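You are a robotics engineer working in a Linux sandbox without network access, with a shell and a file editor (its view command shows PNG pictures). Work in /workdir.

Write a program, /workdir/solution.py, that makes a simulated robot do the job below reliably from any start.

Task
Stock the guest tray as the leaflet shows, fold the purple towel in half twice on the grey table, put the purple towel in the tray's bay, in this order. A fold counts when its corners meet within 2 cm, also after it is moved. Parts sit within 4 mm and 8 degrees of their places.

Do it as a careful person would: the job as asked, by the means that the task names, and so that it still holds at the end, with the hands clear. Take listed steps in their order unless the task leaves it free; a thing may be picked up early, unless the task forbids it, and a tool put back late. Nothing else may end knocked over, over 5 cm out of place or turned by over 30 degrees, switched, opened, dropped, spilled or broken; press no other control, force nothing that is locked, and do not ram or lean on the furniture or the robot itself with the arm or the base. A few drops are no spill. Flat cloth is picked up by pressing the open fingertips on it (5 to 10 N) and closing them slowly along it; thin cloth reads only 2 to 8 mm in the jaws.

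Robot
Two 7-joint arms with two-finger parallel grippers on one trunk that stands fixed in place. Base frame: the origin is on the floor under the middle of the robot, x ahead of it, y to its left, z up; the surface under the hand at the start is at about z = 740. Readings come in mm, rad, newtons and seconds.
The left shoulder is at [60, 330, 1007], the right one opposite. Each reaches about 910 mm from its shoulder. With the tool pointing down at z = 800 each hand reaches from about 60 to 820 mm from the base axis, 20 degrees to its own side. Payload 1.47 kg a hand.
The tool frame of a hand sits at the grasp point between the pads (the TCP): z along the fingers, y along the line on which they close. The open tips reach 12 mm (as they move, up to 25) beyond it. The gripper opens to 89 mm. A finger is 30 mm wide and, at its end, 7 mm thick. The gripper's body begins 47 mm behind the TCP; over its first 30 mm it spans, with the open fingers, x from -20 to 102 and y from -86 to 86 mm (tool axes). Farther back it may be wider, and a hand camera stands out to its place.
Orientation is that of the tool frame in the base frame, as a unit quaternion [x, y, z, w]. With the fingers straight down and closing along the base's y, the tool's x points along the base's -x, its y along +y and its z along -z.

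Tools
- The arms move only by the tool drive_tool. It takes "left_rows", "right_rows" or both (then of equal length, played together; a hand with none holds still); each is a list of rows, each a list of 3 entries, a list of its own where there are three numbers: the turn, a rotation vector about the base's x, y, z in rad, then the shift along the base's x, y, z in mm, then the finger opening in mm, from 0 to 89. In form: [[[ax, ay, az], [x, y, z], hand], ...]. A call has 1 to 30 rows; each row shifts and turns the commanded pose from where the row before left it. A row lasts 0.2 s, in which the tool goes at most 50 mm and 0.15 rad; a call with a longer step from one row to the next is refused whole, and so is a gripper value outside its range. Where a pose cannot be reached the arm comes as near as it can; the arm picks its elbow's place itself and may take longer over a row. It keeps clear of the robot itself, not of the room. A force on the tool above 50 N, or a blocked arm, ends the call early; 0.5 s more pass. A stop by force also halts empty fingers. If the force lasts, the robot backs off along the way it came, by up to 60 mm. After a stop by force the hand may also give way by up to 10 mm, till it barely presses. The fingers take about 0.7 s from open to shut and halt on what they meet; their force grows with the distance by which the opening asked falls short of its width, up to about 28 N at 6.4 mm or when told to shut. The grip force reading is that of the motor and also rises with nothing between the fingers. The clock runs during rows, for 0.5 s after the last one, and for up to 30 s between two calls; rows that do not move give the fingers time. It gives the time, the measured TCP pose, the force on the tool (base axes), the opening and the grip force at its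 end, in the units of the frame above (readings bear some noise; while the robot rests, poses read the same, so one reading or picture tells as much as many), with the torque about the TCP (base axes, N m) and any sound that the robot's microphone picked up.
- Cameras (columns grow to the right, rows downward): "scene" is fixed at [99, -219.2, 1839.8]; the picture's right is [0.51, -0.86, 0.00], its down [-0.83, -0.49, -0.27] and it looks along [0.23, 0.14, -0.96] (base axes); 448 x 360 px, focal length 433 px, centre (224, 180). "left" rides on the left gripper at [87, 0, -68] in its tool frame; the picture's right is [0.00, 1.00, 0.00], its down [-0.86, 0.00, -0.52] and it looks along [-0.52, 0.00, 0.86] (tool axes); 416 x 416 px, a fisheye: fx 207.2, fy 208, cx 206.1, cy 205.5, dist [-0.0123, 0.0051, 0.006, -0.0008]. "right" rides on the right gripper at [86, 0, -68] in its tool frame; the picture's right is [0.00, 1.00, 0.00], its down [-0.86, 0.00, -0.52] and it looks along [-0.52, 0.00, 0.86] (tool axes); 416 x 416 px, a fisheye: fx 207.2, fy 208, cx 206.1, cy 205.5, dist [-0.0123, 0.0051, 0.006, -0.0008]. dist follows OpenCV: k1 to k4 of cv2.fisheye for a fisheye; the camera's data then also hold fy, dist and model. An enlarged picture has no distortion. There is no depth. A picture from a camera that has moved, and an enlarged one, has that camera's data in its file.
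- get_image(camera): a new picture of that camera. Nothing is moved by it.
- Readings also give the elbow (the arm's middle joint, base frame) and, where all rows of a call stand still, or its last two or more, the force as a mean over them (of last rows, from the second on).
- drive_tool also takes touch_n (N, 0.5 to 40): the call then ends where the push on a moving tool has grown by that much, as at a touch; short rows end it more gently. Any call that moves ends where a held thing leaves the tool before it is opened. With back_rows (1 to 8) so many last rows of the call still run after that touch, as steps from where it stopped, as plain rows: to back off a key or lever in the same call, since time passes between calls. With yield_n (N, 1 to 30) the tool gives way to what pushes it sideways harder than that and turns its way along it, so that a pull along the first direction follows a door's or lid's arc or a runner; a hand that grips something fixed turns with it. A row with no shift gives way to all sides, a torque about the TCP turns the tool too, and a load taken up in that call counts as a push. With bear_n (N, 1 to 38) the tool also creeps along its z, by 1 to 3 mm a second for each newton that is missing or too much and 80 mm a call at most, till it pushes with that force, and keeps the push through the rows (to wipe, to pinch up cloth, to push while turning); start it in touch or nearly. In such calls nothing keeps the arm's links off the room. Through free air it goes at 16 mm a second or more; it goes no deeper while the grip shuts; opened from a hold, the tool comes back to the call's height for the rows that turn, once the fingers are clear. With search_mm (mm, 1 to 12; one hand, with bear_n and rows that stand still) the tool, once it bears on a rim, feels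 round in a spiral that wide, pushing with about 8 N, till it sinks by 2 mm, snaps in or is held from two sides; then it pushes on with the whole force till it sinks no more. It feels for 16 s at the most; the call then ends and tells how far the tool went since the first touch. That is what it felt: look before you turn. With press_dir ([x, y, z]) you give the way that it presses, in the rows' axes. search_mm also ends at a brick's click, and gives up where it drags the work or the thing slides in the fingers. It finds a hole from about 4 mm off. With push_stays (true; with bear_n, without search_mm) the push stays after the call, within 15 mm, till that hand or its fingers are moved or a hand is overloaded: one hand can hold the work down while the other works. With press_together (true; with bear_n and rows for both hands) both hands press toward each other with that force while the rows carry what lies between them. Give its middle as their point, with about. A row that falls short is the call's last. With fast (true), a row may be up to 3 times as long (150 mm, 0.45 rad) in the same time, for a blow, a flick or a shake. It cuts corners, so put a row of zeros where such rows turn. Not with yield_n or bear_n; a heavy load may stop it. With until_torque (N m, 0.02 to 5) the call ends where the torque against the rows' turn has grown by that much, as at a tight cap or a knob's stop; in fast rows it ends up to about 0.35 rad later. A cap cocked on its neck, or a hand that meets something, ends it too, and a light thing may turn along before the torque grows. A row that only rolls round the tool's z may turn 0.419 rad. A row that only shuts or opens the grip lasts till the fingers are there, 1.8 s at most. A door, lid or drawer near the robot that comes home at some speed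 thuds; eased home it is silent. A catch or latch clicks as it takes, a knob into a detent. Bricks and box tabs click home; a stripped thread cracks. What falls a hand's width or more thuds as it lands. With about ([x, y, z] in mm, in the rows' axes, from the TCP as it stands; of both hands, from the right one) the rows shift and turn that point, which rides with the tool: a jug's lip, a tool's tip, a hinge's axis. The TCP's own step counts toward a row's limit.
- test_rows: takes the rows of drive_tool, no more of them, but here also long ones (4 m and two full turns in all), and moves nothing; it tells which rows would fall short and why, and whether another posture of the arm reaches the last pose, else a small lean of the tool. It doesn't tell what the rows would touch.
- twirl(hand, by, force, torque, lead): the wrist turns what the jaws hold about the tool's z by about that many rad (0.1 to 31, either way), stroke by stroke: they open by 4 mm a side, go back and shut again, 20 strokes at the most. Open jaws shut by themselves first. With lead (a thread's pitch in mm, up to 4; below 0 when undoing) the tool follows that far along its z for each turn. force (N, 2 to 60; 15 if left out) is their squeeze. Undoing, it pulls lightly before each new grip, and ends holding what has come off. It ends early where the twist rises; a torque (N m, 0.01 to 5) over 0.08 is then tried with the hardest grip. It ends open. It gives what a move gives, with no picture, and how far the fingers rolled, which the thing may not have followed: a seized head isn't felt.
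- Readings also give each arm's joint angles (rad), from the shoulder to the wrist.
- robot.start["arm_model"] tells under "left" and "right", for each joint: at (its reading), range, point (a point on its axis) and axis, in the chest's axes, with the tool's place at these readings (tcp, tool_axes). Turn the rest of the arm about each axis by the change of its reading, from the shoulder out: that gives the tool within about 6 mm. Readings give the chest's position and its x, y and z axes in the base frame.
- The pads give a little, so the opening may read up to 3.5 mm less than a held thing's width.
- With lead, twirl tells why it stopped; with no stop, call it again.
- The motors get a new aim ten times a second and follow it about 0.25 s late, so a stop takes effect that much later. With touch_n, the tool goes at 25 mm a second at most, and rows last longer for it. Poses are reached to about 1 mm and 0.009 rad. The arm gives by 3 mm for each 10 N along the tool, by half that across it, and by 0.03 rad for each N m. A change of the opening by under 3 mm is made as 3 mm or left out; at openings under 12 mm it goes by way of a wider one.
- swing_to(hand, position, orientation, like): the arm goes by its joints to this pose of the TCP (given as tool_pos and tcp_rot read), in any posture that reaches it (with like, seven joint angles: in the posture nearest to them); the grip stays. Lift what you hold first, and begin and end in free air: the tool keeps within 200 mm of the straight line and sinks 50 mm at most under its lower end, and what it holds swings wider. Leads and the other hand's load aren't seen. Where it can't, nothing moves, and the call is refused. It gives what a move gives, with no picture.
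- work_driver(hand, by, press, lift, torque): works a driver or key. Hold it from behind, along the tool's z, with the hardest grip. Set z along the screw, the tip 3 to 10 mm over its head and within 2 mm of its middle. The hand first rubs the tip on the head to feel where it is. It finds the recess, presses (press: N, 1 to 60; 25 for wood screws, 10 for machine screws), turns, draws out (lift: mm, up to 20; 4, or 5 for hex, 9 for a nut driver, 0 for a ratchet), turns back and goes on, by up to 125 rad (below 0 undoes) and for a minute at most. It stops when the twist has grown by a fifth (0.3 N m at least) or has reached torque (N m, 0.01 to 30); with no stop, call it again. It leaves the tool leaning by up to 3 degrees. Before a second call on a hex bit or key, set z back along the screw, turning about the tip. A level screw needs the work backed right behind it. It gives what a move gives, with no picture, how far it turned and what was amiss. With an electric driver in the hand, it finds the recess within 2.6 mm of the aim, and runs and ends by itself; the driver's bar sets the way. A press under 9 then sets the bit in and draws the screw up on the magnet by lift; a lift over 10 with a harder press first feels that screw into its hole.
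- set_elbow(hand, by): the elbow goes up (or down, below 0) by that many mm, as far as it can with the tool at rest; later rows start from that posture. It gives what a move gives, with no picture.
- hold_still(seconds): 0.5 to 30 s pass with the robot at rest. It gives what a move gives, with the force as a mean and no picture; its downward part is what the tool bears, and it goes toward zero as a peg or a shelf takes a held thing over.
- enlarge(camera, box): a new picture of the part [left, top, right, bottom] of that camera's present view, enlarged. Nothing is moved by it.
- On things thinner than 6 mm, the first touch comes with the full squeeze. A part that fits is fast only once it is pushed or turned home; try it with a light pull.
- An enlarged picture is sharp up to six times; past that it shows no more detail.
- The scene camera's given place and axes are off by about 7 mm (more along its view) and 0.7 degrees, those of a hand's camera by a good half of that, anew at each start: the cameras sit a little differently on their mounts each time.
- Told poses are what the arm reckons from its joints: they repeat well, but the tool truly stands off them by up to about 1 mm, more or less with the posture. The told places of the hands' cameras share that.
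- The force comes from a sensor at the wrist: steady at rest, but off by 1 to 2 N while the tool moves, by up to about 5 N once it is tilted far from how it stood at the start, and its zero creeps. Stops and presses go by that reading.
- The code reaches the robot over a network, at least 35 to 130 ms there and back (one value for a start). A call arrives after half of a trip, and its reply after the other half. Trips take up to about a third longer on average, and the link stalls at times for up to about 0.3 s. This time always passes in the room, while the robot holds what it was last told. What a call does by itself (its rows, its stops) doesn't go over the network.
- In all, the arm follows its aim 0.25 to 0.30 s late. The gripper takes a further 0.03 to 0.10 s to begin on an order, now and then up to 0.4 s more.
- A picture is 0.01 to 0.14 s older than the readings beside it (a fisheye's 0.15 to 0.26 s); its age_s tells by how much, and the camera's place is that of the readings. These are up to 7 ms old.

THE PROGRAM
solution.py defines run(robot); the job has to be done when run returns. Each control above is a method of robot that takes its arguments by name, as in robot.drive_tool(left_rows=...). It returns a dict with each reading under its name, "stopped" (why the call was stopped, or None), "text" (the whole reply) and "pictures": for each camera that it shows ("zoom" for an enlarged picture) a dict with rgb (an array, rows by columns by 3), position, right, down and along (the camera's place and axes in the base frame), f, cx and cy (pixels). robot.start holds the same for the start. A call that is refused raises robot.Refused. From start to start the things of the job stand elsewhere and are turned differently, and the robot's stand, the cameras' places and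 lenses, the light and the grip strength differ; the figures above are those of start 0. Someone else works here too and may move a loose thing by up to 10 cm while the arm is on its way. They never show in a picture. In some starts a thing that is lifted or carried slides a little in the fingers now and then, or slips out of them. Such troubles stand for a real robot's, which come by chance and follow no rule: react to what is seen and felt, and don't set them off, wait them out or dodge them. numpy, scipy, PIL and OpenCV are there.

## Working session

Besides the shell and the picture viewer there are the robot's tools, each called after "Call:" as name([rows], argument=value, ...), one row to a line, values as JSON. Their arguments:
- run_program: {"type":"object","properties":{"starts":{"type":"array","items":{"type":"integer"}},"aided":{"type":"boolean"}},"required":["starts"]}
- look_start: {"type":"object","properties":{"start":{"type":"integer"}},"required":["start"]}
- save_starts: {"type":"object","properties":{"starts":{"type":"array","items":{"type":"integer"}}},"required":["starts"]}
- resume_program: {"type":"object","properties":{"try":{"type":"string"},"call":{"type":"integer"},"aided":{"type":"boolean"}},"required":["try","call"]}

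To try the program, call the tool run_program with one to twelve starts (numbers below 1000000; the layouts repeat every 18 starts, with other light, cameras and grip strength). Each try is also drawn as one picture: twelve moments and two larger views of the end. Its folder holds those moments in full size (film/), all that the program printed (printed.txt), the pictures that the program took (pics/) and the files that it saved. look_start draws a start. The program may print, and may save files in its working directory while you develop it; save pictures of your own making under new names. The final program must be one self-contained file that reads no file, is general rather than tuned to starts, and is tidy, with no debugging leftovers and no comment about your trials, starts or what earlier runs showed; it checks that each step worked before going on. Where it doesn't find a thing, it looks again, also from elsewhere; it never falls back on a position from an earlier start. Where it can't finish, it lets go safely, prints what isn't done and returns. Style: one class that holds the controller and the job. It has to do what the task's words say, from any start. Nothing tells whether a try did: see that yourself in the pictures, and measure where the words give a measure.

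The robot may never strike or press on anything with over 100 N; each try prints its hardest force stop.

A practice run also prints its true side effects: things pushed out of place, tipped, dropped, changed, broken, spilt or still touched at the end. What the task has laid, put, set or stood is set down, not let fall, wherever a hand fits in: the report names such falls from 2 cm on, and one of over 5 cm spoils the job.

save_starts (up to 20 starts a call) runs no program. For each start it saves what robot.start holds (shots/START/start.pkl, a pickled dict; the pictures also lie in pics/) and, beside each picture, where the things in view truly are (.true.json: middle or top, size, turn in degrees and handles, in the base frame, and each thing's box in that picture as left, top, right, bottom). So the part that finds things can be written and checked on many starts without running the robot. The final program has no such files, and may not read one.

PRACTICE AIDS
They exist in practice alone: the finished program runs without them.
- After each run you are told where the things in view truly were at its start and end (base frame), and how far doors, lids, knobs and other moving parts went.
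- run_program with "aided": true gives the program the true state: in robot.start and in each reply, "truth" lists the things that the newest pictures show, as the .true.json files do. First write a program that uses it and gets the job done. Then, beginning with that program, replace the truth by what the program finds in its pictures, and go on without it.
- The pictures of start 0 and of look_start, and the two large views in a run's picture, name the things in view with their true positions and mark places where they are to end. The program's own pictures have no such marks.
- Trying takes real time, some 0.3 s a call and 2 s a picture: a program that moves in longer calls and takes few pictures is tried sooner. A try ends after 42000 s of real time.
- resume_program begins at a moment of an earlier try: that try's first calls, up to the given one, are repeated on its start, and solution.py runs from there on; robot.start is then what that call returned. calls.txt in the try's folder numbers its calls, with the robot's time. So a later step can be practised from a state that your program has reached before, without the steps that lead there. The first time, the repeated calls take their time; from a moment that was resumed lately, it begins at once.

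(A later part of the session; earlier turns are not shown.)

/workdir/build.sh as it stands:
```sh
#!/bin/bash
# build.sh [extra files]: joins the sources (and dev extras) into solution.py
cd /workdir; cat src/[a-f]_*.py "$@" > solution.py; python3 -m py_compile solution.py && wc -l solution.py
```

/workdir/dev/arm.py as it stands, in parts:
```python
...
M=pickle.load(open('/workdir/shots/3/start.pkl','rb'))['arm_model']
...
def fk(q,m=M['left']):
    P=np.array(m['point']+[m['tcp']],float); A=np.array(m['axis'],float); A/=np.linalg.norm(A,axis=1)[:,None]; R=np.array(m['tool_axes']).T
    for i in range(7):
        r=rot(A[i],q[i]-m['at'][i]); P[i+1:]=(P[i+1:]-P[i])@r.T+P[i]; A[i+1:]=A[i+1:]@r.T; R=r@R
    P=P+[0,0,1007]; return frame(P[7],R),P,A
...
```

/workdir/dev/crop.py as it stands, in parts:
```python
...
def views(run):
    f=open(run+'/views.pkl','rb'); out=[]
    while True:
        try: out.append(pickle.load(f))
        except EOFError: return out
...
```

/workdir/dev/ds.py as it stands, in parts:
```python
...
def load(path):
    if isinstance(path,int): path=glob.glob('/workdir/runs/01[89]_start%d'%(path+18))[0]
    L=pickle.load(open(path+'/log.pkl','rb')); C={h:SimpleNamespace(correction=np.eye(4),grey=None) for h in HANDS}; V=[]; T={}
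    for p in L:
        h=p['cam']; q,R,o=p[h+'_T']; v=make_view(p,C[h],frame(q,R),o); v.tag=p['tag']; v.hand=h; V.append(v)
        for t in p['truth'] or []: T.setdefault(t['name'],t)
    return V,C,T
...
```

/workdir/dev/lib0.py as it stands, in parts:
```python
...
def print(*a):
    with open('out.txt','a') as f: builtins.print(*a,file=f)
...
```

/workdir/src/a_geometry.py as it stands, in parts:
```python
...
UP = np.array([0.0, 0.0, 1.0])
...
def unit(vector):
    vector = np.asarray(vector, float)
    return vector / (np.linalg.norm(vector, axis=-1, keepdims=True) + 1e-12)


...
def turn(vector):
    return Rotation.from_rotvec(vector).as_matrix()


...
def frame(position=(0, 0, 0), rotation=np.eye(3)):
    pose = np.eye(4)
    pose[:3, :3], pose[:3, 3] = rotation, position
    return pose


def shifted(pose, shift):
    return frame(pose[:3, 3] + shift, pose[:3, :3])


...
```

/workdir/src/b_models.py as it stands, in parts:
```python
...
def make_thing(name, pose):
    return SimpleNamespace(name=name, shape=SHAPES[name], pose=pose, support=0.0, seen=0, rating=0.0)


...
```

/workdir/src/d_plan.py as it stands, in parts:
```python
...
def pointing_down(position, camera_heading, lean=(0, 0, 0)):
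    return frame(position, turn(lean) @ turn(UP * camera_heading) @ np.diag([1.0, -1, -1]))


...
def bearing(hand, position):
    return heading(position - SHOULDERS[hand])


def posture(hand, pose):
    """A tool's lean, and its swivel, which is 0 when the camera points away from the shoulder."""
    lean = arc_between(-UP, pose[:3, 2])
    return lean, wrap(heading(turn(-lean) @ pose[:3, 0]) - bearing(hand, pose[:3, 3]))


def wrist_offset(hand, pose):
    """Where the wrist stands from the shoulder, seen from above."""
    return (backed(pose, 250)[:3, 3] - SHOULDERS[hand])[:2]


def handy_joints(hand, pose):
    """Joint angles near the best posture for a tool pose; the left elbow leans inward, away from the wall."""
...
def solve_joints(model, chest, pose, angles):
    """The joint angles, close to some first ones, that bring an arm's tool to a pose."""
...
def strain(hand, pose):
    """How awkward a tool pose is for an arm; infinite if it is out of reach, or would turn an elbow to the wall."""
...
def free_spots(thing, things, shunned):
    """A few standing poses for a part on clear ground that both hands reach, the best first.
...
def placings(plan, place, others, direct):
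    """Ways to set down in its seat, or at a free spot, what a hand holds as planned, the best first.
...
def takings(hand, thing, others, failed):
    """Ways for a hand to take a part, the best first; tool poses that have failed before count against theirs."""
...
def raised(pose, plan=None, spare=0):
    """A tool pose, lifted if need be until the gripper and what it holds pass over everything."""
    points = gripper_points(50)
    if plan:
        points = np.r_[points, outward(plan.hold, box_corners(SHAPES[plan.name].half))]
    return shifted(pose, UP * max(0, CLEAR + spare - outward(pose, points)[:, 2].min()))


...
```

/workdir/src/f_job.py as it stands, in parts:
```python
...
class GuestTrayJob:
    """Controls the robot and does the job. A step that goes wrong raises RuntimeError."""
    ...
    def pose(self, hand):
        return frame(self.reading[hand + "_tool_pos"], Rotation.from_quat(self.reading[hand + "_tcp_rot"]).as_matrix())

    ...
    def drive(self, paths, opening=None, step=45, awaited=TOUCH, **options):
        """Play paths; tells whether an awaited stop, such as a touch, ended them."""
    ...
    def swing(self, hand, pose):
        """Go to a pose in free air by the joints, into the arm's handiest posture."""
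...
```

```bash
cd /workdir; grep -n -B12 -A22 "TROUBLE" runs/064_start65/out.txt | cut -c1-170; grep -E "^c(21[0-9]|22[0-9]) " runs/064_start58/joints.txt | cut -c1-140
```

```text
172-     servo False [ 0.4  0.4 -0.3] [ 2.1  2.4 -0.1] F [0.1, -0.4, -0.5]
173-      stop: stopped in row 17 (right hand): the force on the tool changed by as mu
174-     touch True [0.9 0.4 2.4] [ 2.1  2.4 -0.1] F [0.4, 0.0, 0.5]
175-    grip 36 -> 35.6 0N [ 334.3 -338.4  818.9] F [0.4, 0.4, -0.1]
176-    grip 89 -> 88.9 0N [ 335.  -338.4  879. ] F [0.2, 0.1, 0.0]
177-    pic46 tray [ 435.  -423.2  740. ] yaw 92 r0.86 err [-0.   0.8] tilt 0/0 yaw -0.1
178-    pic46 pink [ 331.1 -338.7  787.2] yaw -61 r0.60 err [ 1.1  0.3 -0.8] tilt 3/0 yaw 0.0
179-    misfit [1.1 0.9 3.3] True
180-stock green [t296 c205 cpu22]
181-   plan green right direct cost 5.4 w28/16 lean/swivel [ 0.8 -1.1  0.8 -1. ]
182- pick  [t296 c206 cpu23]
183-  swing right [t302 c208 cpu23]
184:  !! TROUBLE Refused('it found no way there; nothing moved')
185- let_go right [t302 c209 cpu23]
186- search green right [t303 c210 cpu23]
187-  swing right [t306 c212 cpu23]
188-  swing left [t312 c215 cpu23]
189-  swing left [t316 c219 cpu23]
190-  swing left [t320 c223 cpu23]
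191-    pic49 green [233.  161.4 753.5] yaw -17 r0.70 err [-2.  -0.6 -0.5] tilt 89/90 yaw 0.0
192- swing left [t326 c227 cpu24]
193-      test: right hand would fall short: row 6, 7, 8 (row 6: the arm would meet the other arm; short by 24.0 mm and 0.035 rad; another posture of the arm reaches 
194-      test: right hand would fall short: row 6, 7, 8 (row 6: the arm would meet the other arm; short by 24.0 mm and 0.035 rad; another posture of the arm reaches 
195-      test: right hand would fall short: row 6, 7, 8 (row 6: the arm would meet the other arm; short by 23.0 mm and 0.035 rad; another posture of the arm reaches 
196-      test: right hand would fall short: row 6, 7, 8 (row 6: the arm would meet the other arm; short by 23.0 mm and 0.035 rad; another posture of the arm reaches 
197-      test: right hand would fall short: row 6, 7, 8, 11, 12 (row 6: the arm would meet the robot's body; short by 24.0 mm and 0.07 rad; another posture of the ar
198-      test: right hand would fall short: row 6, 7, 8, 11 (row 6: the arm would meet the robot's body; short by 24.0 mm and 0.07 rad; another posture of the arm re
199-      test: right hand would fall short: row 7, 8, 11, 12, 13, 14 (row 7: the arm would meet the other arm; short by 108.0 mm and 0.0 rad; another posture of the 
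200-      test: right hand would fall short: row 7, 8, 11, 12, 13, 14 (row 7: the arm would meet the other arm; short by 108.0 mm and 0.0 rad; another posture of the 
201-      test: right hand would fall short: row 6 (row 6: the arm would meet the other arm; short by 12.0 mm and 0.017 rad; another posture of the arm reaches the la
202-      test: right hand would fall short: row 6 (row 6: the arm would meet the other arm; short by 12.0 mm and 0.017 rad; another posture of the arm reaches the la
203-      test: right hand would fall short: row 6, 7, 8 (row 6: the arm would meet the other arm; short by 24.0 mm and 0.035 rad; another posture of the arm reaches 
204-      test: right hand would fall short: row 6, 7, 8 (row 6: the arm would meet the other arm; short by 23.0 mm and 0.035 rad; another posture of the arm reaches 
205-      test: right hand would fall short: row 6, 7, 8 (row 6: the arm would meet the robot's body; short by 24.0 mm and 0.07 rad; another posture of the arm reache
206-      test: right hand would fall short: row 7, 8 (row 7: the arm would meet the other arm; short by 108.0 mm and 0.0 rad; another posture of the arm reaches the 
c212 t310 drive tool  300  430 1039 q -1.16 -0.92  0.49  2.45  0.39  1.54  0.20 elbow    1  133 1222 bulge 226 451 
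c213 t313 swing tool  335  205  931 q -0.27 -1.09  0.96  2.79  0.52  0.97 -1.61 elbow -165  222 1169 bulge 320 269 
c214 t314 drive tool  335  205  844 q -0.34 -0.90  1.26  2.90  0.68  0.65 -1.53 elbow -130  210 1201 bulge 281 270 
c216 t316 drive tool  336  206  824 q -0.27 -0.64  1.14  2.95  0.28  0.45 -1.22 elbow  -78  242 1255 bulge 331 277 
c217 t320 drive tool  342  212  785 q  0.02 -0.20  0.52  2.89 -0.95  0.40 -0.33 elbow   47  304 1303 bulge 432 231 
c218 t321 drive tool  342  212  785 q  0.02 -0.20  0.52  2.89 -0.95  0.40 -0.33 elbow   47  304 1303 bulge 432 231 
c219 t322 drive tool  342  212  810 q  0.14 -0.33  0.44  2.92 -0.71  0.45 -0.54 elbow    9  315 1300 bulge 440 252 
c221 t324 drive tool  342  212  935 q  0.41 -0.69  0.24  2.80 -0.35  0.90 -0.94 elbow  -80  377 1265 bulge 499 278 
c223 t330 drive tool  342  212  845 q  0.28 -0.46  0.35  2.92 -0.53  0.57 -0.72 elbow  -27  335 1292 bulge 459 266 
c224 t335 drive tool  342  212  785 q  0.02 -0.20  0.52  2.89 -0.96  0.40 -0.33 elbow   46  303 1303 bulge 433 232 stopped in row 22 (left h
c225 t336 drive tool  342  212  785 q  0.02 -0.20  0.52  2.89 -0.96  0.40 -0.33 elbow   46  303 1303 bulge 433 232 
c226 t338 drive tool  342  212  881 q  0.35 -0.58  0.29  2.89 -0.42  0.71 -0.84 elbow  -55  357 1280 bulge 479 274 
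c227 t339 drive tool  342  212  932 q  0.41 -0.69  0.25  2.81 -0.36  0.89 -0.94 elbow  -79  377 1266 bulge 498 279 
c228 t341 swing tool  350  211  950 q -0.47 -0.73  0.74  2.55  0.50  1.22 -1.85 elbow  -72  223 1252 bulge 355 326 
c229 t342 drive tool  349  211  949 q -0.47 -0.73  0.74  2.55  0.49  1.22 -1.84 elbow  -72  223 1252 bulge 357 326 
```

```bash
cd /workdir; for s in 54 58 61 67 69; do echo == $s; awk '{for(i=1;i<=NF;i++) if($i=="bulge" && ($(i+1)>470|| $(i+2)>520)) print}' runs/064_start$s/joints.txt | cut -c1-130 | head -12; done
```

```text
== 54
== 58
c221 t324 drive tool  342  212  935 q  0.41 -0.69  0.24  2.80 -0.35  0.90 -0.94 elbow  -80  377 1265 bulge 499 278 
c226 t338 drive tool  342  212  881 q  0.35 -0.58  0.29  2.89 -0.42  0.71 -0.84 elbow  -55  357 1280 bulge 479 274 
c227 t339 drive tool  342  212  932 q  0.41 -0.69  0.25  2.81 -0.36  0.89 -0.94 elbow  -79  377 1266 bulge 498 279 
c249 t366 drive tool  341  212  935 q  0.41 -0.69  0.26  2.80 -0.36  0.91 -0.93 elbow  -79  376 1265 bulge 497 274 
c254 t380 drive tool  341  212  882 q  0.35 -0.58  0.31  2.88 -0.43  0.72 -0.82 elbow  -56  356 1279 bulge 477 269 
c255 t382 drive tool  341  212  931 q  0.41 -0.68  0.26  2.81 -0.36  0.90 -0.92 elbow  -79  375 1266 bulge 496 274 
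c277 t408 drive tool  346  211  936 q  0.33 -0.68  0.33  2.78 -0.31  0.89 -0.98 elbow  -82  361 1267 bulge 483 273 
c283 t424 drive tool  346  212  931 q  0.31 -0.68  0.34  2.79 -0.30  0.87 -0.98 elbow  -83  357 1266 bulge 480 275 
c305 t451 drive tool  347  213  935 q  0.38 -0.68  0.26  2.79 -0.34  0.89 -0.96 elbow  -78  369 1266 bulge 493 280 
c310 t465 drive tool  347  213  882 q  0.32 -0.56  0.31  2.88 -0.41  0.69 -0.85 elbow  -53  350 1281 bulge 474 276 
c311 t466 drive tool  347  213  931 q  0.38 -0.67  0.26  2.80 -0.35  0.87 -0.95 elbow  -77  370 1268 bulge 493 280 
c333 t493 drive tool  347  211  935 q  0.36 -0.67  0.29  2.79 -0.33  0.88 -0.96 elbow  -79  366 1267 bulge 488 275 
== 61
c44 t77 drive tool  411  465  838 q -1.71 -0.24  1.29  2.51  0.50  0.80 -1.43 elbow  117  283 1294 bulge 416 525 
c46 t79 drive tool  412  469  817 q -1.86  0.09  1.42  2.50  0.09  0.70 -1.17 elbow   99  378 1297 bulge 512 575 
c47 t82 drive tool  412  465  778 q -1.58  0.27  1.11  2.52 -0.18  0.57 -0.96 elbow  106  432 1283 bulge 560 594 
c48 t83 drive tool  412  465  778 q -1.58  0.27  1.11  2.52 -0.18  0.57 -0.96 elbow  106  432 1283 bulge 560 595 
c49 t84 drive tool  412  465  802 q -1.73  0.17  1.29  2.52 -0.01  0.64 -1.07 elbow   99  399 1294 bulge 533 581 
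c51 t86 drive tool  413  465  936 q -1.59 -0.44  1.03  2.32  0.55  1.22 -1.50 elbow  106  230 1283 bulge 346 529 
== 67
c205 t295 swing tool  497  528  920 q -2.25 -0.50  1.67  2.05  0.56  1.11 -0.67 elbow  190  251 1262 bulge 362 552 
c206 t297 drive tool  496  528  829 q -2.43 -0.59  1.93  2.15  0.73  0.91 -0.78 elbow  227  250 1239 bulge 366 537 
c208 t298 drive tool  496  528  808 q -2.48 -0.63  1.99  2.14  0.78  0.88 -0.80 elbow  239  251 1231 bulge 366 534 
c209 t300 drive tool  497  528  768 q -2.56 -0.70  2.10  2.14  0.87  0.81 -0.86 elbow  260  252 1214 bulge 369 525 
c210 t302 drive tool  497  528  768 q -2.56 -0.70  2.10  2.14  0.87  0.81 -0.86 elbow  259  252 1213 bulge 369 525 
c211 t303 drive tool  496  528  793 q -2.50 -0.66  2.02  2.15  0.82  0.86 -0.83 elbow  247  249 1223 bulge 366 530 
c213 t304 drive tool  496  528  928 q -2.23 -0.47  1.66  2.05  0.53  1.11 -0.66 elbow  185  254 1266 bulge 366 554 
== 69
c287 t436 drive tool  222  147  868 q  0.50 -0.85  0.48  2.98  0.36  0.90  2.18 elbow -118  399 1235 bulge 494 291 
c289 t440 drive tool  222  147  924 q  0.47 -0.95  0.41  2.86  0.30  1.12  2.16 elbow -138  407 1215 bulge 513 290 
```

```bash
cd /workdir; cat > dev/t47.py <<'EOF'
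exec(open('/workdir/dev/arm.py').read())
CH=frame([0,0,1007])
q0=np.array([0.41,-0.69,0.24,2.80,-0.35,0.90,-0.94]); T0=fk(q0)[0]; print(T0[:3,3],posture('left',T0),np.linalg.norm(wrist_offset('left',T0)))
def chk(q0,q1):
    a,b=fk(q0)[0][:3,3],fk(q1)[0][:3,3]; P=np.array([fk(q0+(q1-q0)*s)[0][:3,3] for s in np.linspace(0,1,21)])
    d=unit(b-a); off=np.linalg.norm((P-a)-np.clip((P-a)@d,0,np.linalg.norm(b-a))[:,None]*d,axis=1).max()
    return 'off %.0f sink %.0f'%(off,min(a[2],b[2])-P[:,2].min())
for an in np.arange(8)*np.pi/4:
    lean=0.4*np.array([np.cos(an),np.sin(an),0]); p=np.array([405,45,935.])
    T=pointing_down(p,bearing('left',p)+1.5,lean); q=solve_joints(M['left'],CH,T,handy_joints('left',T)); print(lean,q,chk(q0,q),np.linalg.norm((fk(q)[0]-T)[:3,3]).round(1),'%.1f'%strain('left',T))
EOF
python3 dev/t47.py; sed -n 1,400p runs/064_start58/calls.txt | sed -n 218,224p; awk '/^stock green/,/^stock mug/' runs/064_start65/out.txt | grep -v "test:" | cut -c1-150 | sed -n 10,60p
```

```text
[341.85 213.34 934.24] (array([ 0.27, -0.36,  0.  ]), np.float64(-1.3582446588878025)) 266.32741313794725
[0.4 0.  0. ] [-1.15 -0.61  1.75  1.9   0.27  1.37  1.29] off 74 sink 0 0.0 0.9
[0.28 0.28 0.  ] [-1.49 -0.56  1.97  1.73  0.38  1.59  1.18] off 72 sink 0 0.0 0.9
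[0.  0.4 0. ] [-1.57 -0.47  1.97  1.81  0.56  1.57  1.03] off 48 sink 6 0.0 0.9
[-0.28  0.28  0.  ] [-1.27 -0.25  1.7   2.09  0.66  1.26  0.94] off 29 sink 28 0.0 0.9
[-0.4  0.   0. ] [-0.58 -0.35  1.07  2.36  0.85  0.94  0.79] off 13 sink 10 0.0 1.3
[-0.28 -0.28  0.  ] [-0.43 -0.54  1.08  2.5   0.89  0.67  0.85] off 11 sink 0 0.0 2.5
[-0.  -0.4  0. ] [-0.56 -0.75  1.28  2.43  0.69  0.74  1.08] off 37 sink 0 0.0 1.7
[ 0.28 -0.28  0.  ] [-0.78 -0.75  1.45  2.19  0.41  1.04  1.26] off 65 sink 0 0.0 0.9
218 321.2 s drive_tool
219 322.3 s drive_tool
220 322.5 s test_rows
221 323.8 s drive_tool
222 330.4 s drive_tool
223 335.4 s drive_tool
224 336.5 s drive_tool
  swing left [t316 c219 cpu23]
  swing left [t320 c223 cpu23]
    pic49 green [233.  161.4 753.5] yaw -17 r0.70 err [-2.  -0.6 -0.5] tilt 89/90 yaw 0.0
 swing left [t326 c227 cpu24]
   plan green right [405.  15. 758.] cost 12.2 w28/16 lean/swivel [ 0.  -1.1  0.   0. ]
 pick  [t330 c244 cpu24]
    pic50 green [234.9 161.5 754. ] yaw -81 r0.66 err [-0.1 -0.5  0. ] tilt 90/90 yaw 0.0
     touch False [0.1 0.5 0.2] [ 3.  -2.8  0.7] F [0.2, 0.2, 0.1]
    grip 18 -> 27.6 24N [226.8 160.6 768.8] F [-0.1, -0.3, 0.2]
 put False [t344 c250 cpu24]
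    pic51 green [404.4  15.5 778.3] yaw -108 r0.71 err [0.4 0.5 0.3] tilt 91/91 yaw 0.0
    hold change [ 0.1 -0.1 -0.1] [-0.   0.9  0. ]
     servo False [-0.3 -0.3  0.3] [-2.5 -5.6  4.4] F [0.2, 0.2, -0.2]
      stop: stopped in row 11 (right hand): the force on the tool changed by as mu
     touch True [0.5 0.4 6.3] [-3.   0.7  2.5] F [0.5, -0.4, 1.0]
    grip 36 -> 36.4 0N [399.3   9.2 772.4] F [0.1, -0.2, -0.1]
    grip 89 -> 88.4 0N [399.5   9.3 832.1] F [0.4, 0.0, -0.4]
    pic52 green [405.3  15.3 759.1] yaw -83 r0.74 err [0.3 0.3 1.1] tilt 91/90 yaw 0.0
    misfit [390.2  28.9  91. ] False
   plan green right direct cost 10.2 w28/16 lean/swivel [ 0.8  0.   0.8 -0.3]
 pick  [t357 c260 cpu25]
    pic53 green [404.6  15.  759.4] yaw -67 r0.68 err [-0.4  0.   1.4] tilt 90/90 yaw 0.0
     touch False [-0.  -0.3  0.7] [-1.2  3.8 -4.4] F [-0.2, 0.3, -0.8]
    grip 18 -> 27.6 25N [386.1  -3.9 778. ] F [-0.1, 0.1, -0.7]
 put True [t368 c266 cpu25]
    pic54 green [ 370.8 -373.4  819.5] yaw -28 r0.66 err [ 0.8 -0.4  0.5] tilt 1/0 yaw 0.0
    pic55 tray [ 435.4 -424.   740. ] yaw 92 r0.85 err [0.4 0. ] tilt 0/0 yaw -0.0
    hold change [-0.1  0.1  0.9] [ 0.  -1.5 -0. ]
     servo False [ 0.4 -0.  -0.2] [ 1.3  2.2 -1.4] F [-0.2, 0.3, -0.8]
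      stop: stopped in row 17 (right hand): the force on the tool changed by as mu
     touch True [ 0.4 -0.   2.5] [2.4 3.8 0.5] F [0.0, 0.2, 0.5]
    grip 36 -> 35.6 0N [ 388.3 -382.4  815.6] F [0.1, 0.2, 0.0]
    grip 89 -> 88.9 0N [ 400.4 -388.3  870.3] F [-0.4, 0.7, 0.0]
    pic57 tray [ 435.4 -423.9  740. ] yaw 92 r0.84 err [0.4 0.1] tilt 0/0 yaw -0.1
    pic57 green [ 374.7 -375.4  788.8] yaw -29 r0.77 err [ 2.7 -1.4  0.8] tilt 3/0 yaw 0.0
    misfit [3.1 0.8 2.9] True
stock mug [t382 c277 cpu26]
```

```bash
cd /workdir; ls -la runs/064_start58/ | head; cat > dev/t48.py <<'EOF'
exec(open('/workdir/dev/t47.py').read().split('for an in')[0])
f=open('/workdir/runs/064_start58/views.pkl','rb'); D=[pickle.load(f) for _ in range(47)]
T={n:make_thing(n,p) for n,p in D[45]['things'].items()}; oth=[t for t in T.values() if t.name!='pink']
takes=takings('left',T['pink'],oth,[])[:10]; spots=free_spots(T['pink'],oth,[(T['pink'].pose,50)])
plans=sorted([p for t in takes for p in placings(t,spots[0],oth,False)[:1]],key=lambda p:p.cost)
for p in plans[:6]:
    G=raised(shifted(p.put,UP*20),p,50); q=solve_joints(M['left'],CH,G,handy_joints('left',G))
    print('%.1f'%p.cost,posture('left',p.take),G[:3,3],posture('left',G),q,chk(q0,q),'reach %.0f'%np.linalg.norm(wrist_offset('left',G)))
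p=plans[0]; pickle.dump(dict(G=raised(shifted(p.put,UP*20),p,50),hold=p.hold),open('/workdir/dev/g58.pkl','wb')); print(repr(raised(shifted(p.put,UP*20),p,50).round(4).tolist()))
EOF
python3 dev/t48.py
```

```text
total 43464
drwxr-xr-x   4 agent agent     4096 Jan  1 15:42 .
drwxr-xr-x 311 agent agent    12288 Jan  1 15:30 ..
-rw-r--r--   1 agent agent    10381 Jan  1  1970 calls.txt
drwxr-xr-x   2 agent agent     4096 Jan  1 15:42 film
-rw-r--r--   1 agent agent  1278122 Jan  1  1970 film.png
-rw-r--r--   1 agent agent    32914 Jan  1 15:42 joints.txt
-rw-r--r--   1 agent agent    22578 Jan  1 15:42 notes.pkl
-rw-r--r--   1 agent agent    20927 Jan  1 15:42 out.txt
drwxr-xr-x   2 agent agent     4096 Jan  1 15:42 pics
[341.85 213.34 934.24] (array([ 0.27, -0.36,  0.  ]), np.float64(-1.3582446588878025)) 266.32741313794725
22.8 (array([ 0.27, -0.37,  0.  ]), np.float64(-1.3691005597034183)) [405.6   45.6  939.86] (array([-0.25,  0.25,  0.  ]), np.float64(1.473972652450871)) [-1.17 -0.26  1.61  2.09  0.62  1.25  0.95] off 23 sink 19 reach 464
23.0 (array([ 0.27, -0.37,  0.  ]), np.float64(1.7724920938863749)) [405.42  45.73 939.86] (array([-0.3 ,  0.18,  0.  ]), np.float64(-1.4058038806996858)) [-0.92 -0.26  1.37  2.18  0.67  1.14 -1.97] off 19 sink 15 reach 441
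28.0 (array([-0.42, -0.19,  0.  ]), np.float64(1.6081899268572375)) [400.64  28.73 939.86] (array([ 0.34, -0.09,  0.  ]), np.float64(-1.1084586904310498)) [-1.02 -0.62  1.65  1.96  0.3   1.27 -1.33] off 70 sink 0 reach 499
28.1 (array([-0.42, -0.19,  0.  ]), np.float64(-1.5334027267325565)) [393.09  33.09 939.86] (array([ 0.25, -0.25,  0.  ]), np.float64(1.5134270056923285)) [-0.75 -0.71  1.44  2.17  0.41  1.07  1.25] off 61 sink 0 reach 450
[[0.6642, 0.7071, -0.2425, 405.5951], [0.6642, -0.7071, -0.2425, 45.5951], [-0.3429, 0.0, -0.9394, 939.8635], [0.0, 0.0, 0.0, 1.0]]
```

```bash
cd /workdir; cat > dev/x58.py <<'EOF'


def run(robot):
    j=GuestTrayJob(robot); h='left'; j.openings['left']=18
    G=np.array([[0.6642, 0.7071, -0.2425, 405.5951], [0.6642, -0.7071, -0.2425, 45.5951], [-0.3429, 0.0, -0.9394, 939.8635], [0.0, 0.0, 0.0, 1.0]])
    def upright(p): return frame(p[:3,3],turn(-posture(h,p)[0])@p[:3,:3])
    def tr(name,pose):
        try: j.swing(h,pose); print(name,'ok',j.reading['left_joint angles'],j.reading['left_tool_pos'],j.reading['clock']); return True
        except Exception as e: print(name,repr(e)); return False
    print(list(robot.start))
    T=j.pose(h)
    tr('G',G) or tr('G+40',shifted(G,UP*40)) or tr('Gup',upright(G)) or tr('same',T) or tr('same+40',shifted(T,UP*40)) or tr('upright',upright(T)) or tr('upright+40',shifted(upright(T),UP*40)) or j.drive({h:[upright(T)]*2})
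    print(j.reading['left_joint angles'])
    tr('G',G) or tr('Gup',upright(G))
    tr('G',G)
EOF
./build.sh dev/x58.py
```

```text
1754 solution.py
```

Call:
resume_program(try="064_start58", call=221)

```text
start 58: the program ran to its end; ended at 329 s after 4 calls; force stops 0; side effects: gt pink is still touched; picture: runs/065_start58/film.png
truly, at the start (base frame, mm): bamboo guest tray middle [454.0, -364.0, 752.0], turned -94.0 degrees; white soap dish middle [285.0, 385.0, 758.0], turned 141.0 degrees; bamboo soap rack middle [441.0, 402.0, 753.0], turned 159.0 degrees; orange guest soap middle [314.0, 290.0, 762.0], turned 82.0 degrees; blue tooth mug middle [434.0, 211.0, 790.0], turned -103.0 degrees; green guest bottle middle [271.0, 225.0, 790.0], turned 128.0 degrees; pink guest bottle middle [351.0, 210.0, 763.0], turned -14.0 degrees; yellow guest bottle middle [439.0, 99.0, 786.0], turned 3.0 degrees; purple towel middle [409.0, 6.0, 744.0], its own corners [[270.0, 164.0, 753.0], [216.0, -76.0, 743.0], [547.0, -149.0, 743.0], [596.0, 85.0, 744.0]], 99% lying open; grey table top [645.0, -70.0, 740.0], turned -90.0 degrees; tray's bay top [458.0, -309.0, 747.0], turned -94.0 degrees; guest tray leaflet middle [710.0, -120.0, 873.0], turned -90.0 degrees; toiletries board middle [353.0, 278.0, 744.0], turned -91.0 degrees
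truly, at the end (base frame, mm): bamboo guest tray middle [454.0, -364.0, 752.0], turned -94.0 degrees; white soap dish middle [361.0, -444.0, 768.0], turned -94.0 degrees; bamboo soap rack middle [363.0, -444.0, 767.0], turned -93.0 degrees; orange guest soap middle [363.0, -445.0, 785.0], turned -94.0 degrees; blue tooth mug middle [434.0, 211.0, 790.0], turned -103.0 degrees; green guest bottle middle [509.0, 150.0, 781.0], turned 104.0 degrees; pink guest bottle middle [406.0, 45.0, 917.0], turned -46.0 degrees; yellow guest bottle middle [507.0, -491.0, 788.0], turned -68.0 degrees; purple towel middle [410.0, 6.0, 744.0], its own corners [[269.0, 164.0, 753.0], [218.0, -76.0, 743.0], [547.0, -149.0, 743.0], [596.0, 85.0, 744.0]], 99% lying open; grey table top [645.0, -70.0, 740.0], turned -90.0 degrees; tray's bay top [458.0, -309.0, 747.0], turned -94.0 degrees; toiletries board middle [353.0, 278.0, 744.0], turned -91.0 degrees; guest tray leaflet middle [710.0, -120.0, 873.0], turned -90.0 degrees
['stopped', 'text', 'clock', 'left_tool_pos', 'left_tcp_rot', 'left_ft_force', 'left_moment', 'left_gripper_width', 'left_grip_force', 'left_joint angles', 'left_elbow', 'right_tool_pos', 'right_tcp_rot', 'right_ft_force', 'right_moment', 'right_gripper_width', 'right_grip_force', 'right_joint angles', 'right_elbow', "left joints allow a turn about the tool's z of", 'chest position', 'chest axes', 'pictures', 'arm_model']
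G Refused('it found no way there; nothing moved')
G+40 ok [-1.0, -0.173, 1.45, 2.023, 0.522, 1.309, 1.044] [406.3, 45.6, 979.9] 327.2
[-1.0, -0.173, 1.45, 2.023, 0.522, 1.309, 1.044]
G ok [-1.159, -0.265, 1.602, 2.091, 0.625, 1.246, 0.946] [405.5, 45.5, 940.1] 328.2
G ok [-1.161, -0.264, 1.6, 2.091, 0.625, 1.25, 0.946] [405.5, 45.7, 940.5] 328.9
```

```bash
cd /workdir; cat dev/ft.py; cat sb.py; for s in 65 67 69 61 233; do echo == $s; awk '/^fold_towel/,0' runs/064_start$s/out.txt | grep -E "towel \[|SLIDE|PEEK|hold|fold_|stretch" | cut -c1-210; done
```

```text
import sys,re,glob,numpy as np
for r in sys.argv[1:]:
  for d in sorted(glob.glob('/workdir/runs/%s_start*'%r),key=lambda d:int(d.split('start')[1])):
    L=open(d+'/out.txt').read().split('\n'); 
    try: c=eval(L[0][4:])
    except: continue
    H=[k for k,l in enumerate(L) if 'HALF' in l]
    if not H: continue
    i=H[-1]; l=L[i]
    half=l.split('HALF')[1]; n=[float(x) for x in re.findall(r'-?\d+\.?\d*',half)]
    size=re.search(r'size \[(.*?)\]',l).group(1).split(); err=re.search(r'c0 err \[(.*?)\]',l).group(1).split()
    pos=re.search(r'towel \[(.*?)\]',l).group(1).split()
    holds=[re.findall(r'\((.*?)\)',x)[0] for x in L[i:] if x.strip().startswith('hold')][:2]
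    F=[x for x in L[i:] if 'SPREAD' in x]
    if not F: continue
    f=F[0]; m=re.search(r'0,  0, ?\d+ (.*) top (\d+) SPREAD (\d+)',f)
    print(r,'%3s'%d.split('start')[1],' '.join('%s%s'%(k[0]+k[1],v) for k,v in c.get('fold',{}).items()),'y%4.0f sz%s e%s L%3d R%3d t%d'%(float(pos[1]),size[1][:3],err[1],n[1],n[4],n[6]),'|'.join(h.replace(' ','') for h in holds),'>',m.group(1) if m else f[-70:],'S',m.group(3) if m else '')
import sys,re,glob,numpy as np
for d in sorted(glob.glob('/workdir/runs/%s_start*'%sys.argv[1]),key=lambda d:eval(open(d+'/out.txt').readline()[4:]).get('tag','')):
    L=open(d+'/out.txt').read().split('\n'); c=eval(L[0][4:]); out='%3s %s'%(d.split('start')[1],c.get('tag',''))
    i=[k for k,l in enumerate(L) if l.strip().startswith('carry_towel')]
    for l in L[i[0] if i else 0:]:
        if 'PEEK' in l and l.split()[1] in sys.argv[2].split(','):
            n=np.array(re.findall(r'-?\d+',l.split('tips')[1]),int); P=n[3:15].reshape(4,3); R=P-P[0]; sp=np.linalg.norm((P[:,None]-P[None])[...,:2],axis=2).max()
            k=l.split()[1]; out+=' | %s %s'%(k[:2],' '.join('%d,%d'%tuple(x[:2]) for x in R[1:]))
            out+=' w%s z%s'%(re.search(r' w *(\d+)',l[14:]).group(1),','.join(str(z-n[2]) for z in P[:,2])) if k in('pinched','hang','down') else ' t%d S%.0f'%(n[18],sp)
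            if k=='free': out+=' mid %d,%d c0 %d,%d'%(*n[15:17],*P[0,:2])
    print(out+''.join(' !!'+l.strip()[22:80] for l in L[i[0] if i else 0:] if 'TROUBLE' in l))
== 65
fold_towel  [t455 c349 cpu31]
    pic73 towel [453.1 -44.4 740. ] yaw 1 r0.97 size [350.2 246.5] err [[2, -1], [0, 2], [12, 1], [4, -1]]
 fold_near  [t465 c355 cpu31]
    SLIDE 1 [-50.1   0.4]
    pic75 towel [403.4 -46.3 740. ] yaw -0 r0.97 size [348.  246.2] err [[0, -2], [0, 2], [3, 2], [-4, -1]]
 fold_near  [t488 c367 cpu31]
    stretch 60
    hold [(4.4, 28.0, 767), (4.4, 28.1, 768)]
    hold [(4.4, 28.0, 782), (4.4, 28.0, 781)]
    pic79 towel [321.2 -45.8 740. ] yaw -2 r0.96 size [143.6 248. ] c0 err [0.6 1.3] HALF left [ 2.  2. 12.] right [-2.  9. 11.] top 17
 fold_left  [t517 c385 cpu31]
    stretch 0
    hold [(8.3, 27.6, 773)]
    hold [(8.3, 26.6, 794)]
    pic82 towel [315.6  28.1 740. ] yaw -1 r0.92 size [176.3 127.5] c0 err [-3.9 11.9]   0,  0, 3   0,  0, 9   2, 14,13   0,  0,27 top 37 SPREAD 15 at [236.  79.] 0deg
    SLIDE 4 [33.8 -9.1]
    pic84 towel [351.7  20.6 740. ] yaw -0 r0.94 size [174.2 126.8] c0 err [-2.8 12.8]   0,  0, 3   0,  1, 9   1, 14,14   0,  1,27 top 35 SPREAD 15 at [269.  70.] 0deg
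    PEEK before  w88.9 tips    0-106 170 |  -83  49   3 | -83  51   9 | -82  64  14 | -84  50  27 | mid [-2. -3. 13.] top 35
    stretch 19
    hold [(11.2, 28.0, 775)]
    PEEK pinched w11.2 tips  -31  26   9 |  -43  19  10 | -42  23  17 | -36  33  22 | -40  23  61 | mid [ 1. -2. 14.] top 61
    hold [(10.9, 27.3, 1004)]
    PEEK hang    w10.9 F -0.2 tips   67 -35 232 |   60 -40 233 |  59 -39 240 |  65 -28 245 |  52 -44 282 | mid [ 65. -48. 182.] top 282 S20
    PEEK down    w10.9 F  0.4 tips  -32  28  30 |  -40  25  31 | -41  26  39 | -36  36  44 | -48  20  80 | mid [-5. -7. 21.] top 80 S20
    PEEK free    w54.9 F  0.1 tips  -50  40 117 |  -74  55   3 | -73  60   8 | -74  69  11 | -84  52  25 | mid [-8. -4. 16.] top 33 S20
    pic97 towel [ 440.6 -477.3  740. ] yaw -1 r0.90 size [168.4 130.1] c0 err [-154.   114.6]   0,  0,10   0,  5,15  -1, 13,18  -9, -3,32 top 40 SPREAD 20 at [ 513. -530.] 175deg BAY mid [-51.  -8.  23.] c0 [-1
== 67
fold_towel  [t386 c271 cpu26]
    pic67 towel [452.9  51.4 740. ] yaw 0 r0.97 size [348.6 246.9] err [[4, 0], [0, 2], [10, 1], [6, 0]]
 fold_near  [t398 c277 cpu26]
    SLIDE 1 [-49.9 -47.4]
    pic69 towel [403.2   9.9 740. ] yaw 2 r0.96 size [348.3 247.5] err [[2, -1], [0, 2], [3, 2], [-3, 1]]
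 fold_near  [t421 c289 cpu26]
    stretch 68
    hold [(4.9, 28.0, 768), (4.3, 27.8, 769)]
    hold [(4.3, 27.6, 781), (4.3, 27.9, 782)]
    pic73 towel [321.1   7.1 740. ] yaw 0 r0.97 size [142.6 248.3] c0 err [2.5 3.8] HALF left [ 3.  2. 12.] right [-3. 10.  9.] top 16
 fold_left  [t451 c307 cpu26]
    stretch 0
    hold [(8.1, 28.3, 773)]
    hold [(7.5, 27.3, 794)]
    pic76 towel [312.8  81.1 740. ] yaw 1 r0.93 size [178.3 128.6] c0 err [-4.  17.6]   0,  0, 3   1,  1, 8   5, 17,13   1,  2,26 top 37 SPREAD 19 at [231. 126.] 2deg
    SLIDE 4 [ 48.3 -12.9]
    pic78 towel [366.   70.1 740. ] yaw 1 r0.93 size [174.3 130.2] c0 err [-0.8 17.7]   0,  0, 3   1,  2, 8   4, 17,13   1,  2,26 top 35 SPREAD 18 at [280. 114.] 2deg
    PEEK before  w88.7 tips   -7-106 170 |  -85  46   3 | -84  49   8 | -81  64  13 | -84  49  26 | mid [-2. -4. 13.] top 35
    stretch 16
    hold [(10.4, 26.8, 776)]
    PEEK pinched w10.4 tips  -31  29  10 |  -45  18  11 | -44  22  19 | -34  35  28 | -40  24  59 | mid [ 1. -3. 14.] top 59
    hold [(9.9, 25.5, 1004)]
    PEEK hang    w 9.9 F -0.1 tips   67 -36 232 |   55 -48 234 |  56 -45 241 |  62 -34 250 |  54 -45 281 | mid [ 66. -47. 179.] top 281 S16
    PEEK down    w 9.9 F  0.7 tips  -33  28  30 |  -46  17  32 | -45  22  39 | -39  32  48 | -47  21  79 | mid [-1. -5. 21.] top 79 S17
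    PEEK free    w55.1 F  0.1 tips  -51  40 118 |  -80  48   3 | -78  54   8 | -75  62  10 | -85  44  24 | mid [-4. -4. 16.] top 35 S21
    pic91 towel [ 403.9 -372.   740. ] yaw 7 r0.89 size [170.  132.3] c0 err [-177.2   89.8]   0,  0,10   1,  5,15   4, 14,17  -5, -3,31 top 42 SPREAD 21 at [ 490. -413.] 185deg BAY mid [-50.  -4.  23.] c0 [-10
== 69
fold_towel  [t375 c257 cpu25]
    pic64 towel [447.5  16.5 740. ] yaw 1 r0.93 size [348.4 242.8] err [[1, -3], [-8, 15], [8, 1], [3, -3]]
 fold_near  [t387 c263 cpu26]
    SLIDE 1 [-44.5  39.5]
    pic66 towel [404.6  44.7 740. ] yaw -1 r0.96 size [347.3 245.8] err [[2, -2], [-3, 5], [3, 2], [-2, -2]]
 fold_near  [t411 c275 cpu26]
    stretch 65
    hold [(4.5, 27.8, 768), (4.5, 27.9, 768)]
    hold [(4.5, 27.7, 782), (4.5, 27.7, 780)]
    pic70 towel [323.6  50.1 740. ] yaw 1 r0.95 size [144.8 246.6] c0 err [ 0.5 -1.3] HALF left [ 2.  2. 12.] right [-1.  8. 10.] top 25
 fold_left  [t442 c293 cpu26]
    SLIDE 2 [46. 46.]
    pic72 towel [351.3  83.  740. ] yaw -4 r0.96 size [143.4 248.2] c0 err [ 1.9 -0.1] HALF left [ 2.  2. 12.] right [-0.  7. 11.] top 17
 fold_left  [t470 c305 cpu27]
    SLIDE 2 [17.3 10. ]
    pic74 towel [352.6  84.1 740. ] yaw -5 r0.96 size [143.  249.1] c0 err [ 1.2 -0.4] HALF left [ 2.  2. 12.] right [-1.  7. 11.] top 17
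 fold_left  [t497 c317 cpu27]
    SLIDE 2 [17.3 10. ]
    pic76 towel [353.4  83.9 740. ] yaw -6 r0.96 size [142.9 249.4] c0 err [ 1.8 -0.8] HALF left [ 2.  2. 12.] right [-1.  8. 11.] top 17
 fold_left  [t524 c329 cpu27]
    SLIDE 2 [17.3 10. ]
    stretch 0
    hold [(8.8, 27.8, 770)]
    hold [(8.4, 26.7, 793)]
    pic79 towel [357.9 151.3 740. ] yaw -4 r0.90 size [173.4 127.3] c0 err [2.6 4.3]   0,  0, 3   0,  2, 9   5,  9,15   1, -7,27 top 37 SPREAD 18 at [277. 215.] -5deg
    SLIDE 4 [ -9.1 -33.8]
    pic81 towel [348.6 117.8 740. ] yaw -4 r0.90 size [174.9 127.7] c0 err [1.9 4.4]   0,  0, 3   0,  2, 9   5,  9,15   1, -7,27 top 36 SPREAD 18 at [268. 181.] -5deg
    PEEK before  w88.9 tips    7-104 171 |  -85  57   3 | -84  59   9 | -80  66  15 | -83  49  27 | mid [-3.  0. 13.] top 36
    stretch 21
    hold [(12.9, 26.3, 775)]
    PEEK pinched w12.9 tips  -30  26  10 |  -38  25  10 | -38  28  16 | -33  35  23 | -40  23  62 | mid [ 1. -1. 15.] top 62
    hold [(12.2, 25.2, 1005)]
    PEEK hang    w12.2 F  0.2 tips   68 -35 233 |   61 -38 233 |  61 -35 239 |  64 -27 246 |  58 -38 285 | mid [ 66. -42. 186.] top 285 S13
    PEEK down    w12.2 F  1.1 tips  -33  29  30 |  -41  27  31 | -41  30  37 | -37  38  44 | -44  28  82 | mid [-4. -1. 21.] top 82 S12
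    PEEK free    w54.9 F  0.8 tips  -52  40 118 |  -75  63   3 | -76  67   8 | -74  72  13 | -82  54  25 | mid [-7.  2. 15.] top 31 S20
    pic94 towel [ 415.6 -183.4  740. ] yaw -18 r0.92 size [172.  128.3] c0 err [-3.3  9.5]   0,  0,10  -1,  3,15   0,  9,20  -6, -9,32 top 38 SPREAD 20 at [ 359. -108.] -20deg BAY mid [-56.  -8.  22.] c0 [-117.
== 61
fold_towel  [t411 c278 cpu28]
    pic67 towel [405.4  29.4 740. ] yaw -11 r0.95 size [353.6 245.2] err [[-1, -6], [-2, 2], [3, 0], [-1, -2]]
 fold_near  [t421 c284 cpu28]
    SLIDE 1 [ -0.4 -33.4]
    pic69 towel [412.    3.3 740. ] yaw -4 r0.95 size [345.2 249.4] err [[2, -2], [1, 2], [2, 0], [0, -2]]
 fold_near  [t445 c296 cpu29]
    SLIDE 1 [-7.  -7.3]
    pic71 towel [409.7  -4.2 740. ] yaw -1 r0.96 size [345.8 247.7] err [[2, -3], [2, 1], [4, 2], [-1, -1]]
 fold_near  [t467 c308 cpu29]
    SLIDE 1 [-4.7  0.2]
    pic73 towel [407.5  -5.2 740. ] yaw -1 r0.96 size [345.8 247.3] err [[2, -2], [1, 1], [2, 1], [0, -1]]
 fold_near  [t490 c320 cpu29]
    stretch 63
    hold [(4.5, 28.3, 769), (4.5, 28.0, 768)]
    hold [(4.5, 28.0, 781), (4.5, 27.7, 782)]
    pic77 towel [326.6  -4.2 740. ] yaw -3 r0.95 size [144.2 253.7] c0 err [6.9 7.8] HALF left [7. 8. 9.] right [-4. 13. 12.] top 17
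 fold_left  [t520 c338 cpu29]
    stretch 4
    hold [(8.1, 24.8, 772)]
    hold [(7.3, 21.7, 793)]
    pic80 towel [327.5  60.4 740. ] yaw -3 r0.92 size [172.3 132.9] c0 err [ 6.8 10.8]   0,  0, 3   6,  8, 7   7, 12,13   8,  1,27 top 34 SPREAD 14 at [239. 120.] -3deg
    SLIDE 4 [19.3 -5.2]
    pic82 towel [347.2  57.  740. ] yaw -3 r0.91 size [174.9 132.7] c0 err [ 7.6 12.4]   0,  0, 3   6,  8, 7   6, 13,13   7,  1,27 top 33 SPREAD 15 at [258. 115.] -3deg
    PEEK before  w88.8 tips    5-106 170 |  -92  54   3 | -85  62   7 | -85  67  13 | -84  55  27 | mid [-6.  2. 12.] top 33
    stretch 20
    hold [(12.0, 26.0, 775)]
    PEEK pinched w12.0 tips  -30  32  10 |  -44  22  11 | -39  31  14 | -37  34  22 | -38  31  63 | mid [-2.  3. 14.] top 63
    hold [(12.0, 25.3, 1005)]
    PEEK hang    w12.0 F -0.7 tips   68 -37 233 |   55 -48 234 |  61 -38 236 |  62 -34 244 |  60 -36 285 | mid [ 63. -47. 184.] top 285 S15
    PEEK down    w12.0 F -0.1 tips  -32  29  30 |  -45  18  31 | -40  27  34 | -40  31  42 | -43  30  83 | mid [-5. -5. 20.] top 83 S15
    PEEK free    w55.2 F -0.3 tips  -50  40 117 |  -79  52   3 | -75  64   5 | -78  66  10 | -82  56  26 | mid [-8. -2. 14.] top 32 S14
    pic95 towel [ 412.2 -455.3  740. ] yaw -11 r0.92 size [171.1 129.4] c0 err [ 0.1 14.1]   0,  0,10   3, 13,12   0, 14,17  -2,  3,33 top 39 SPREAD 14 at [ 342. -392.] -13deg BAY mid [-57.   9.  21.] c0 [-3. 7
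== 233
fold_towel  [t364 c246 cpu26]
    pic64 towel [490.5 -81.6 740. ] yaw -0 r0.97 size [347.8 247.7] err [[2, 0], [1, 0], [4, -2], [0, 0]]
 fold_near  [t376 c252 cpu26]
    SLIDE 1 [-37.5   1.6]
    pic66 towel [456.9 -82.9 740. ] yaw -1 r0.97 size [348.1 248.3] err [[2, 1], [1, 1], [3, -1], [-4, 1]]
 fold_near  [t400 c264 cpu26]
    stretch 62
    hold [(4.4, 27.9, 768), (4.4, 27.5, 768)]
    hold [(4.4, 28.0, 782), (4.4, 28.1, 781)]
    pic70 towel [376.3 -80.3 740. ] yaw -2 r0.96 size [141.7 251. ] c0 err [2.7 8.3] HALF left [ 3.  8. 11.] right [-7. 12. 13.] top 19
 fold_left  [t430 c282 cpu27]
    stretch 0
    hold [(8.1, 27.9, 773)]
    hold [(6.8, 25.6, 794)]
    pic73 towel [375.2  -9.4 740. ] yaw 1 r0.91 size [172.1 132.7] c0 err [-1.  13.5]   0,  0, 3   2,  6, 8   0, 12,13   5,  1,26 top 37 SPREAD 13 at [289.  41.] 0deg
    SLIDE 4 [ 30.3 -17.5]
    pic75 towel [404.9 -25.3 740. ] yaw 1 r0.91 size [171.1 133.3] c0 err [-1.1 11.5]   0,  0, 3   1,  7, 8   0, 11,13   4,  1,27 top 36 SPREAD 12 at [319.  27.] -0deg
    PEEK before  w88.8 tips   -1-106 170 |  -85  53   3 | -83  60   8 | -85  65  13 | -80  54  27 | mid [-4.  0. 13.] top 36
    stretch 22
    hold [(11.2, 27.6, 776)]
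    PEEK pinched w11.2 tips  -31  30  10 |  -44  22   9 | -39  31  14 | -38  33  23 | -39  30  58 | mid [-1.  1. 14.] top 58
    hold [(10.4, 27.3, 1004)]
    PEEK hang    w10.4 F -0.4 tips   69 -36 232 |   59 -45 231 |  64 -36 236 |  63 -33 245 |  58 -38 279 | mid [ 65. -49. 179.] top 279 S12
    PEEK down    w10.4 F  0.2 tips  -32  29  31 |  -43  21  29 | -38  30  35 | -38  33  43 | -44  27  78 | mid [-3. -7. 20.] top 78 S13
    PEEK free    w55.2 F  0.0 tips  -51  40 118 |  -72  52   3 | -72  61   6 | -74  65  11 | -78  52  28 | mid [-5. -5. 15.] top 35 S14
    pic88 towel [ 399.2 -466.   740. ] yaw 1 r0.93 size [127.9 170.5] c0 err [-115.5    6.1]   0,  0,10  -1,  8,13  -3, 12,18  -5, -1,35 top 42 SPREAD 14 at [ 451. -389.] -91deg BAY mid [-59.   5.  22.] c0 [-2.
```

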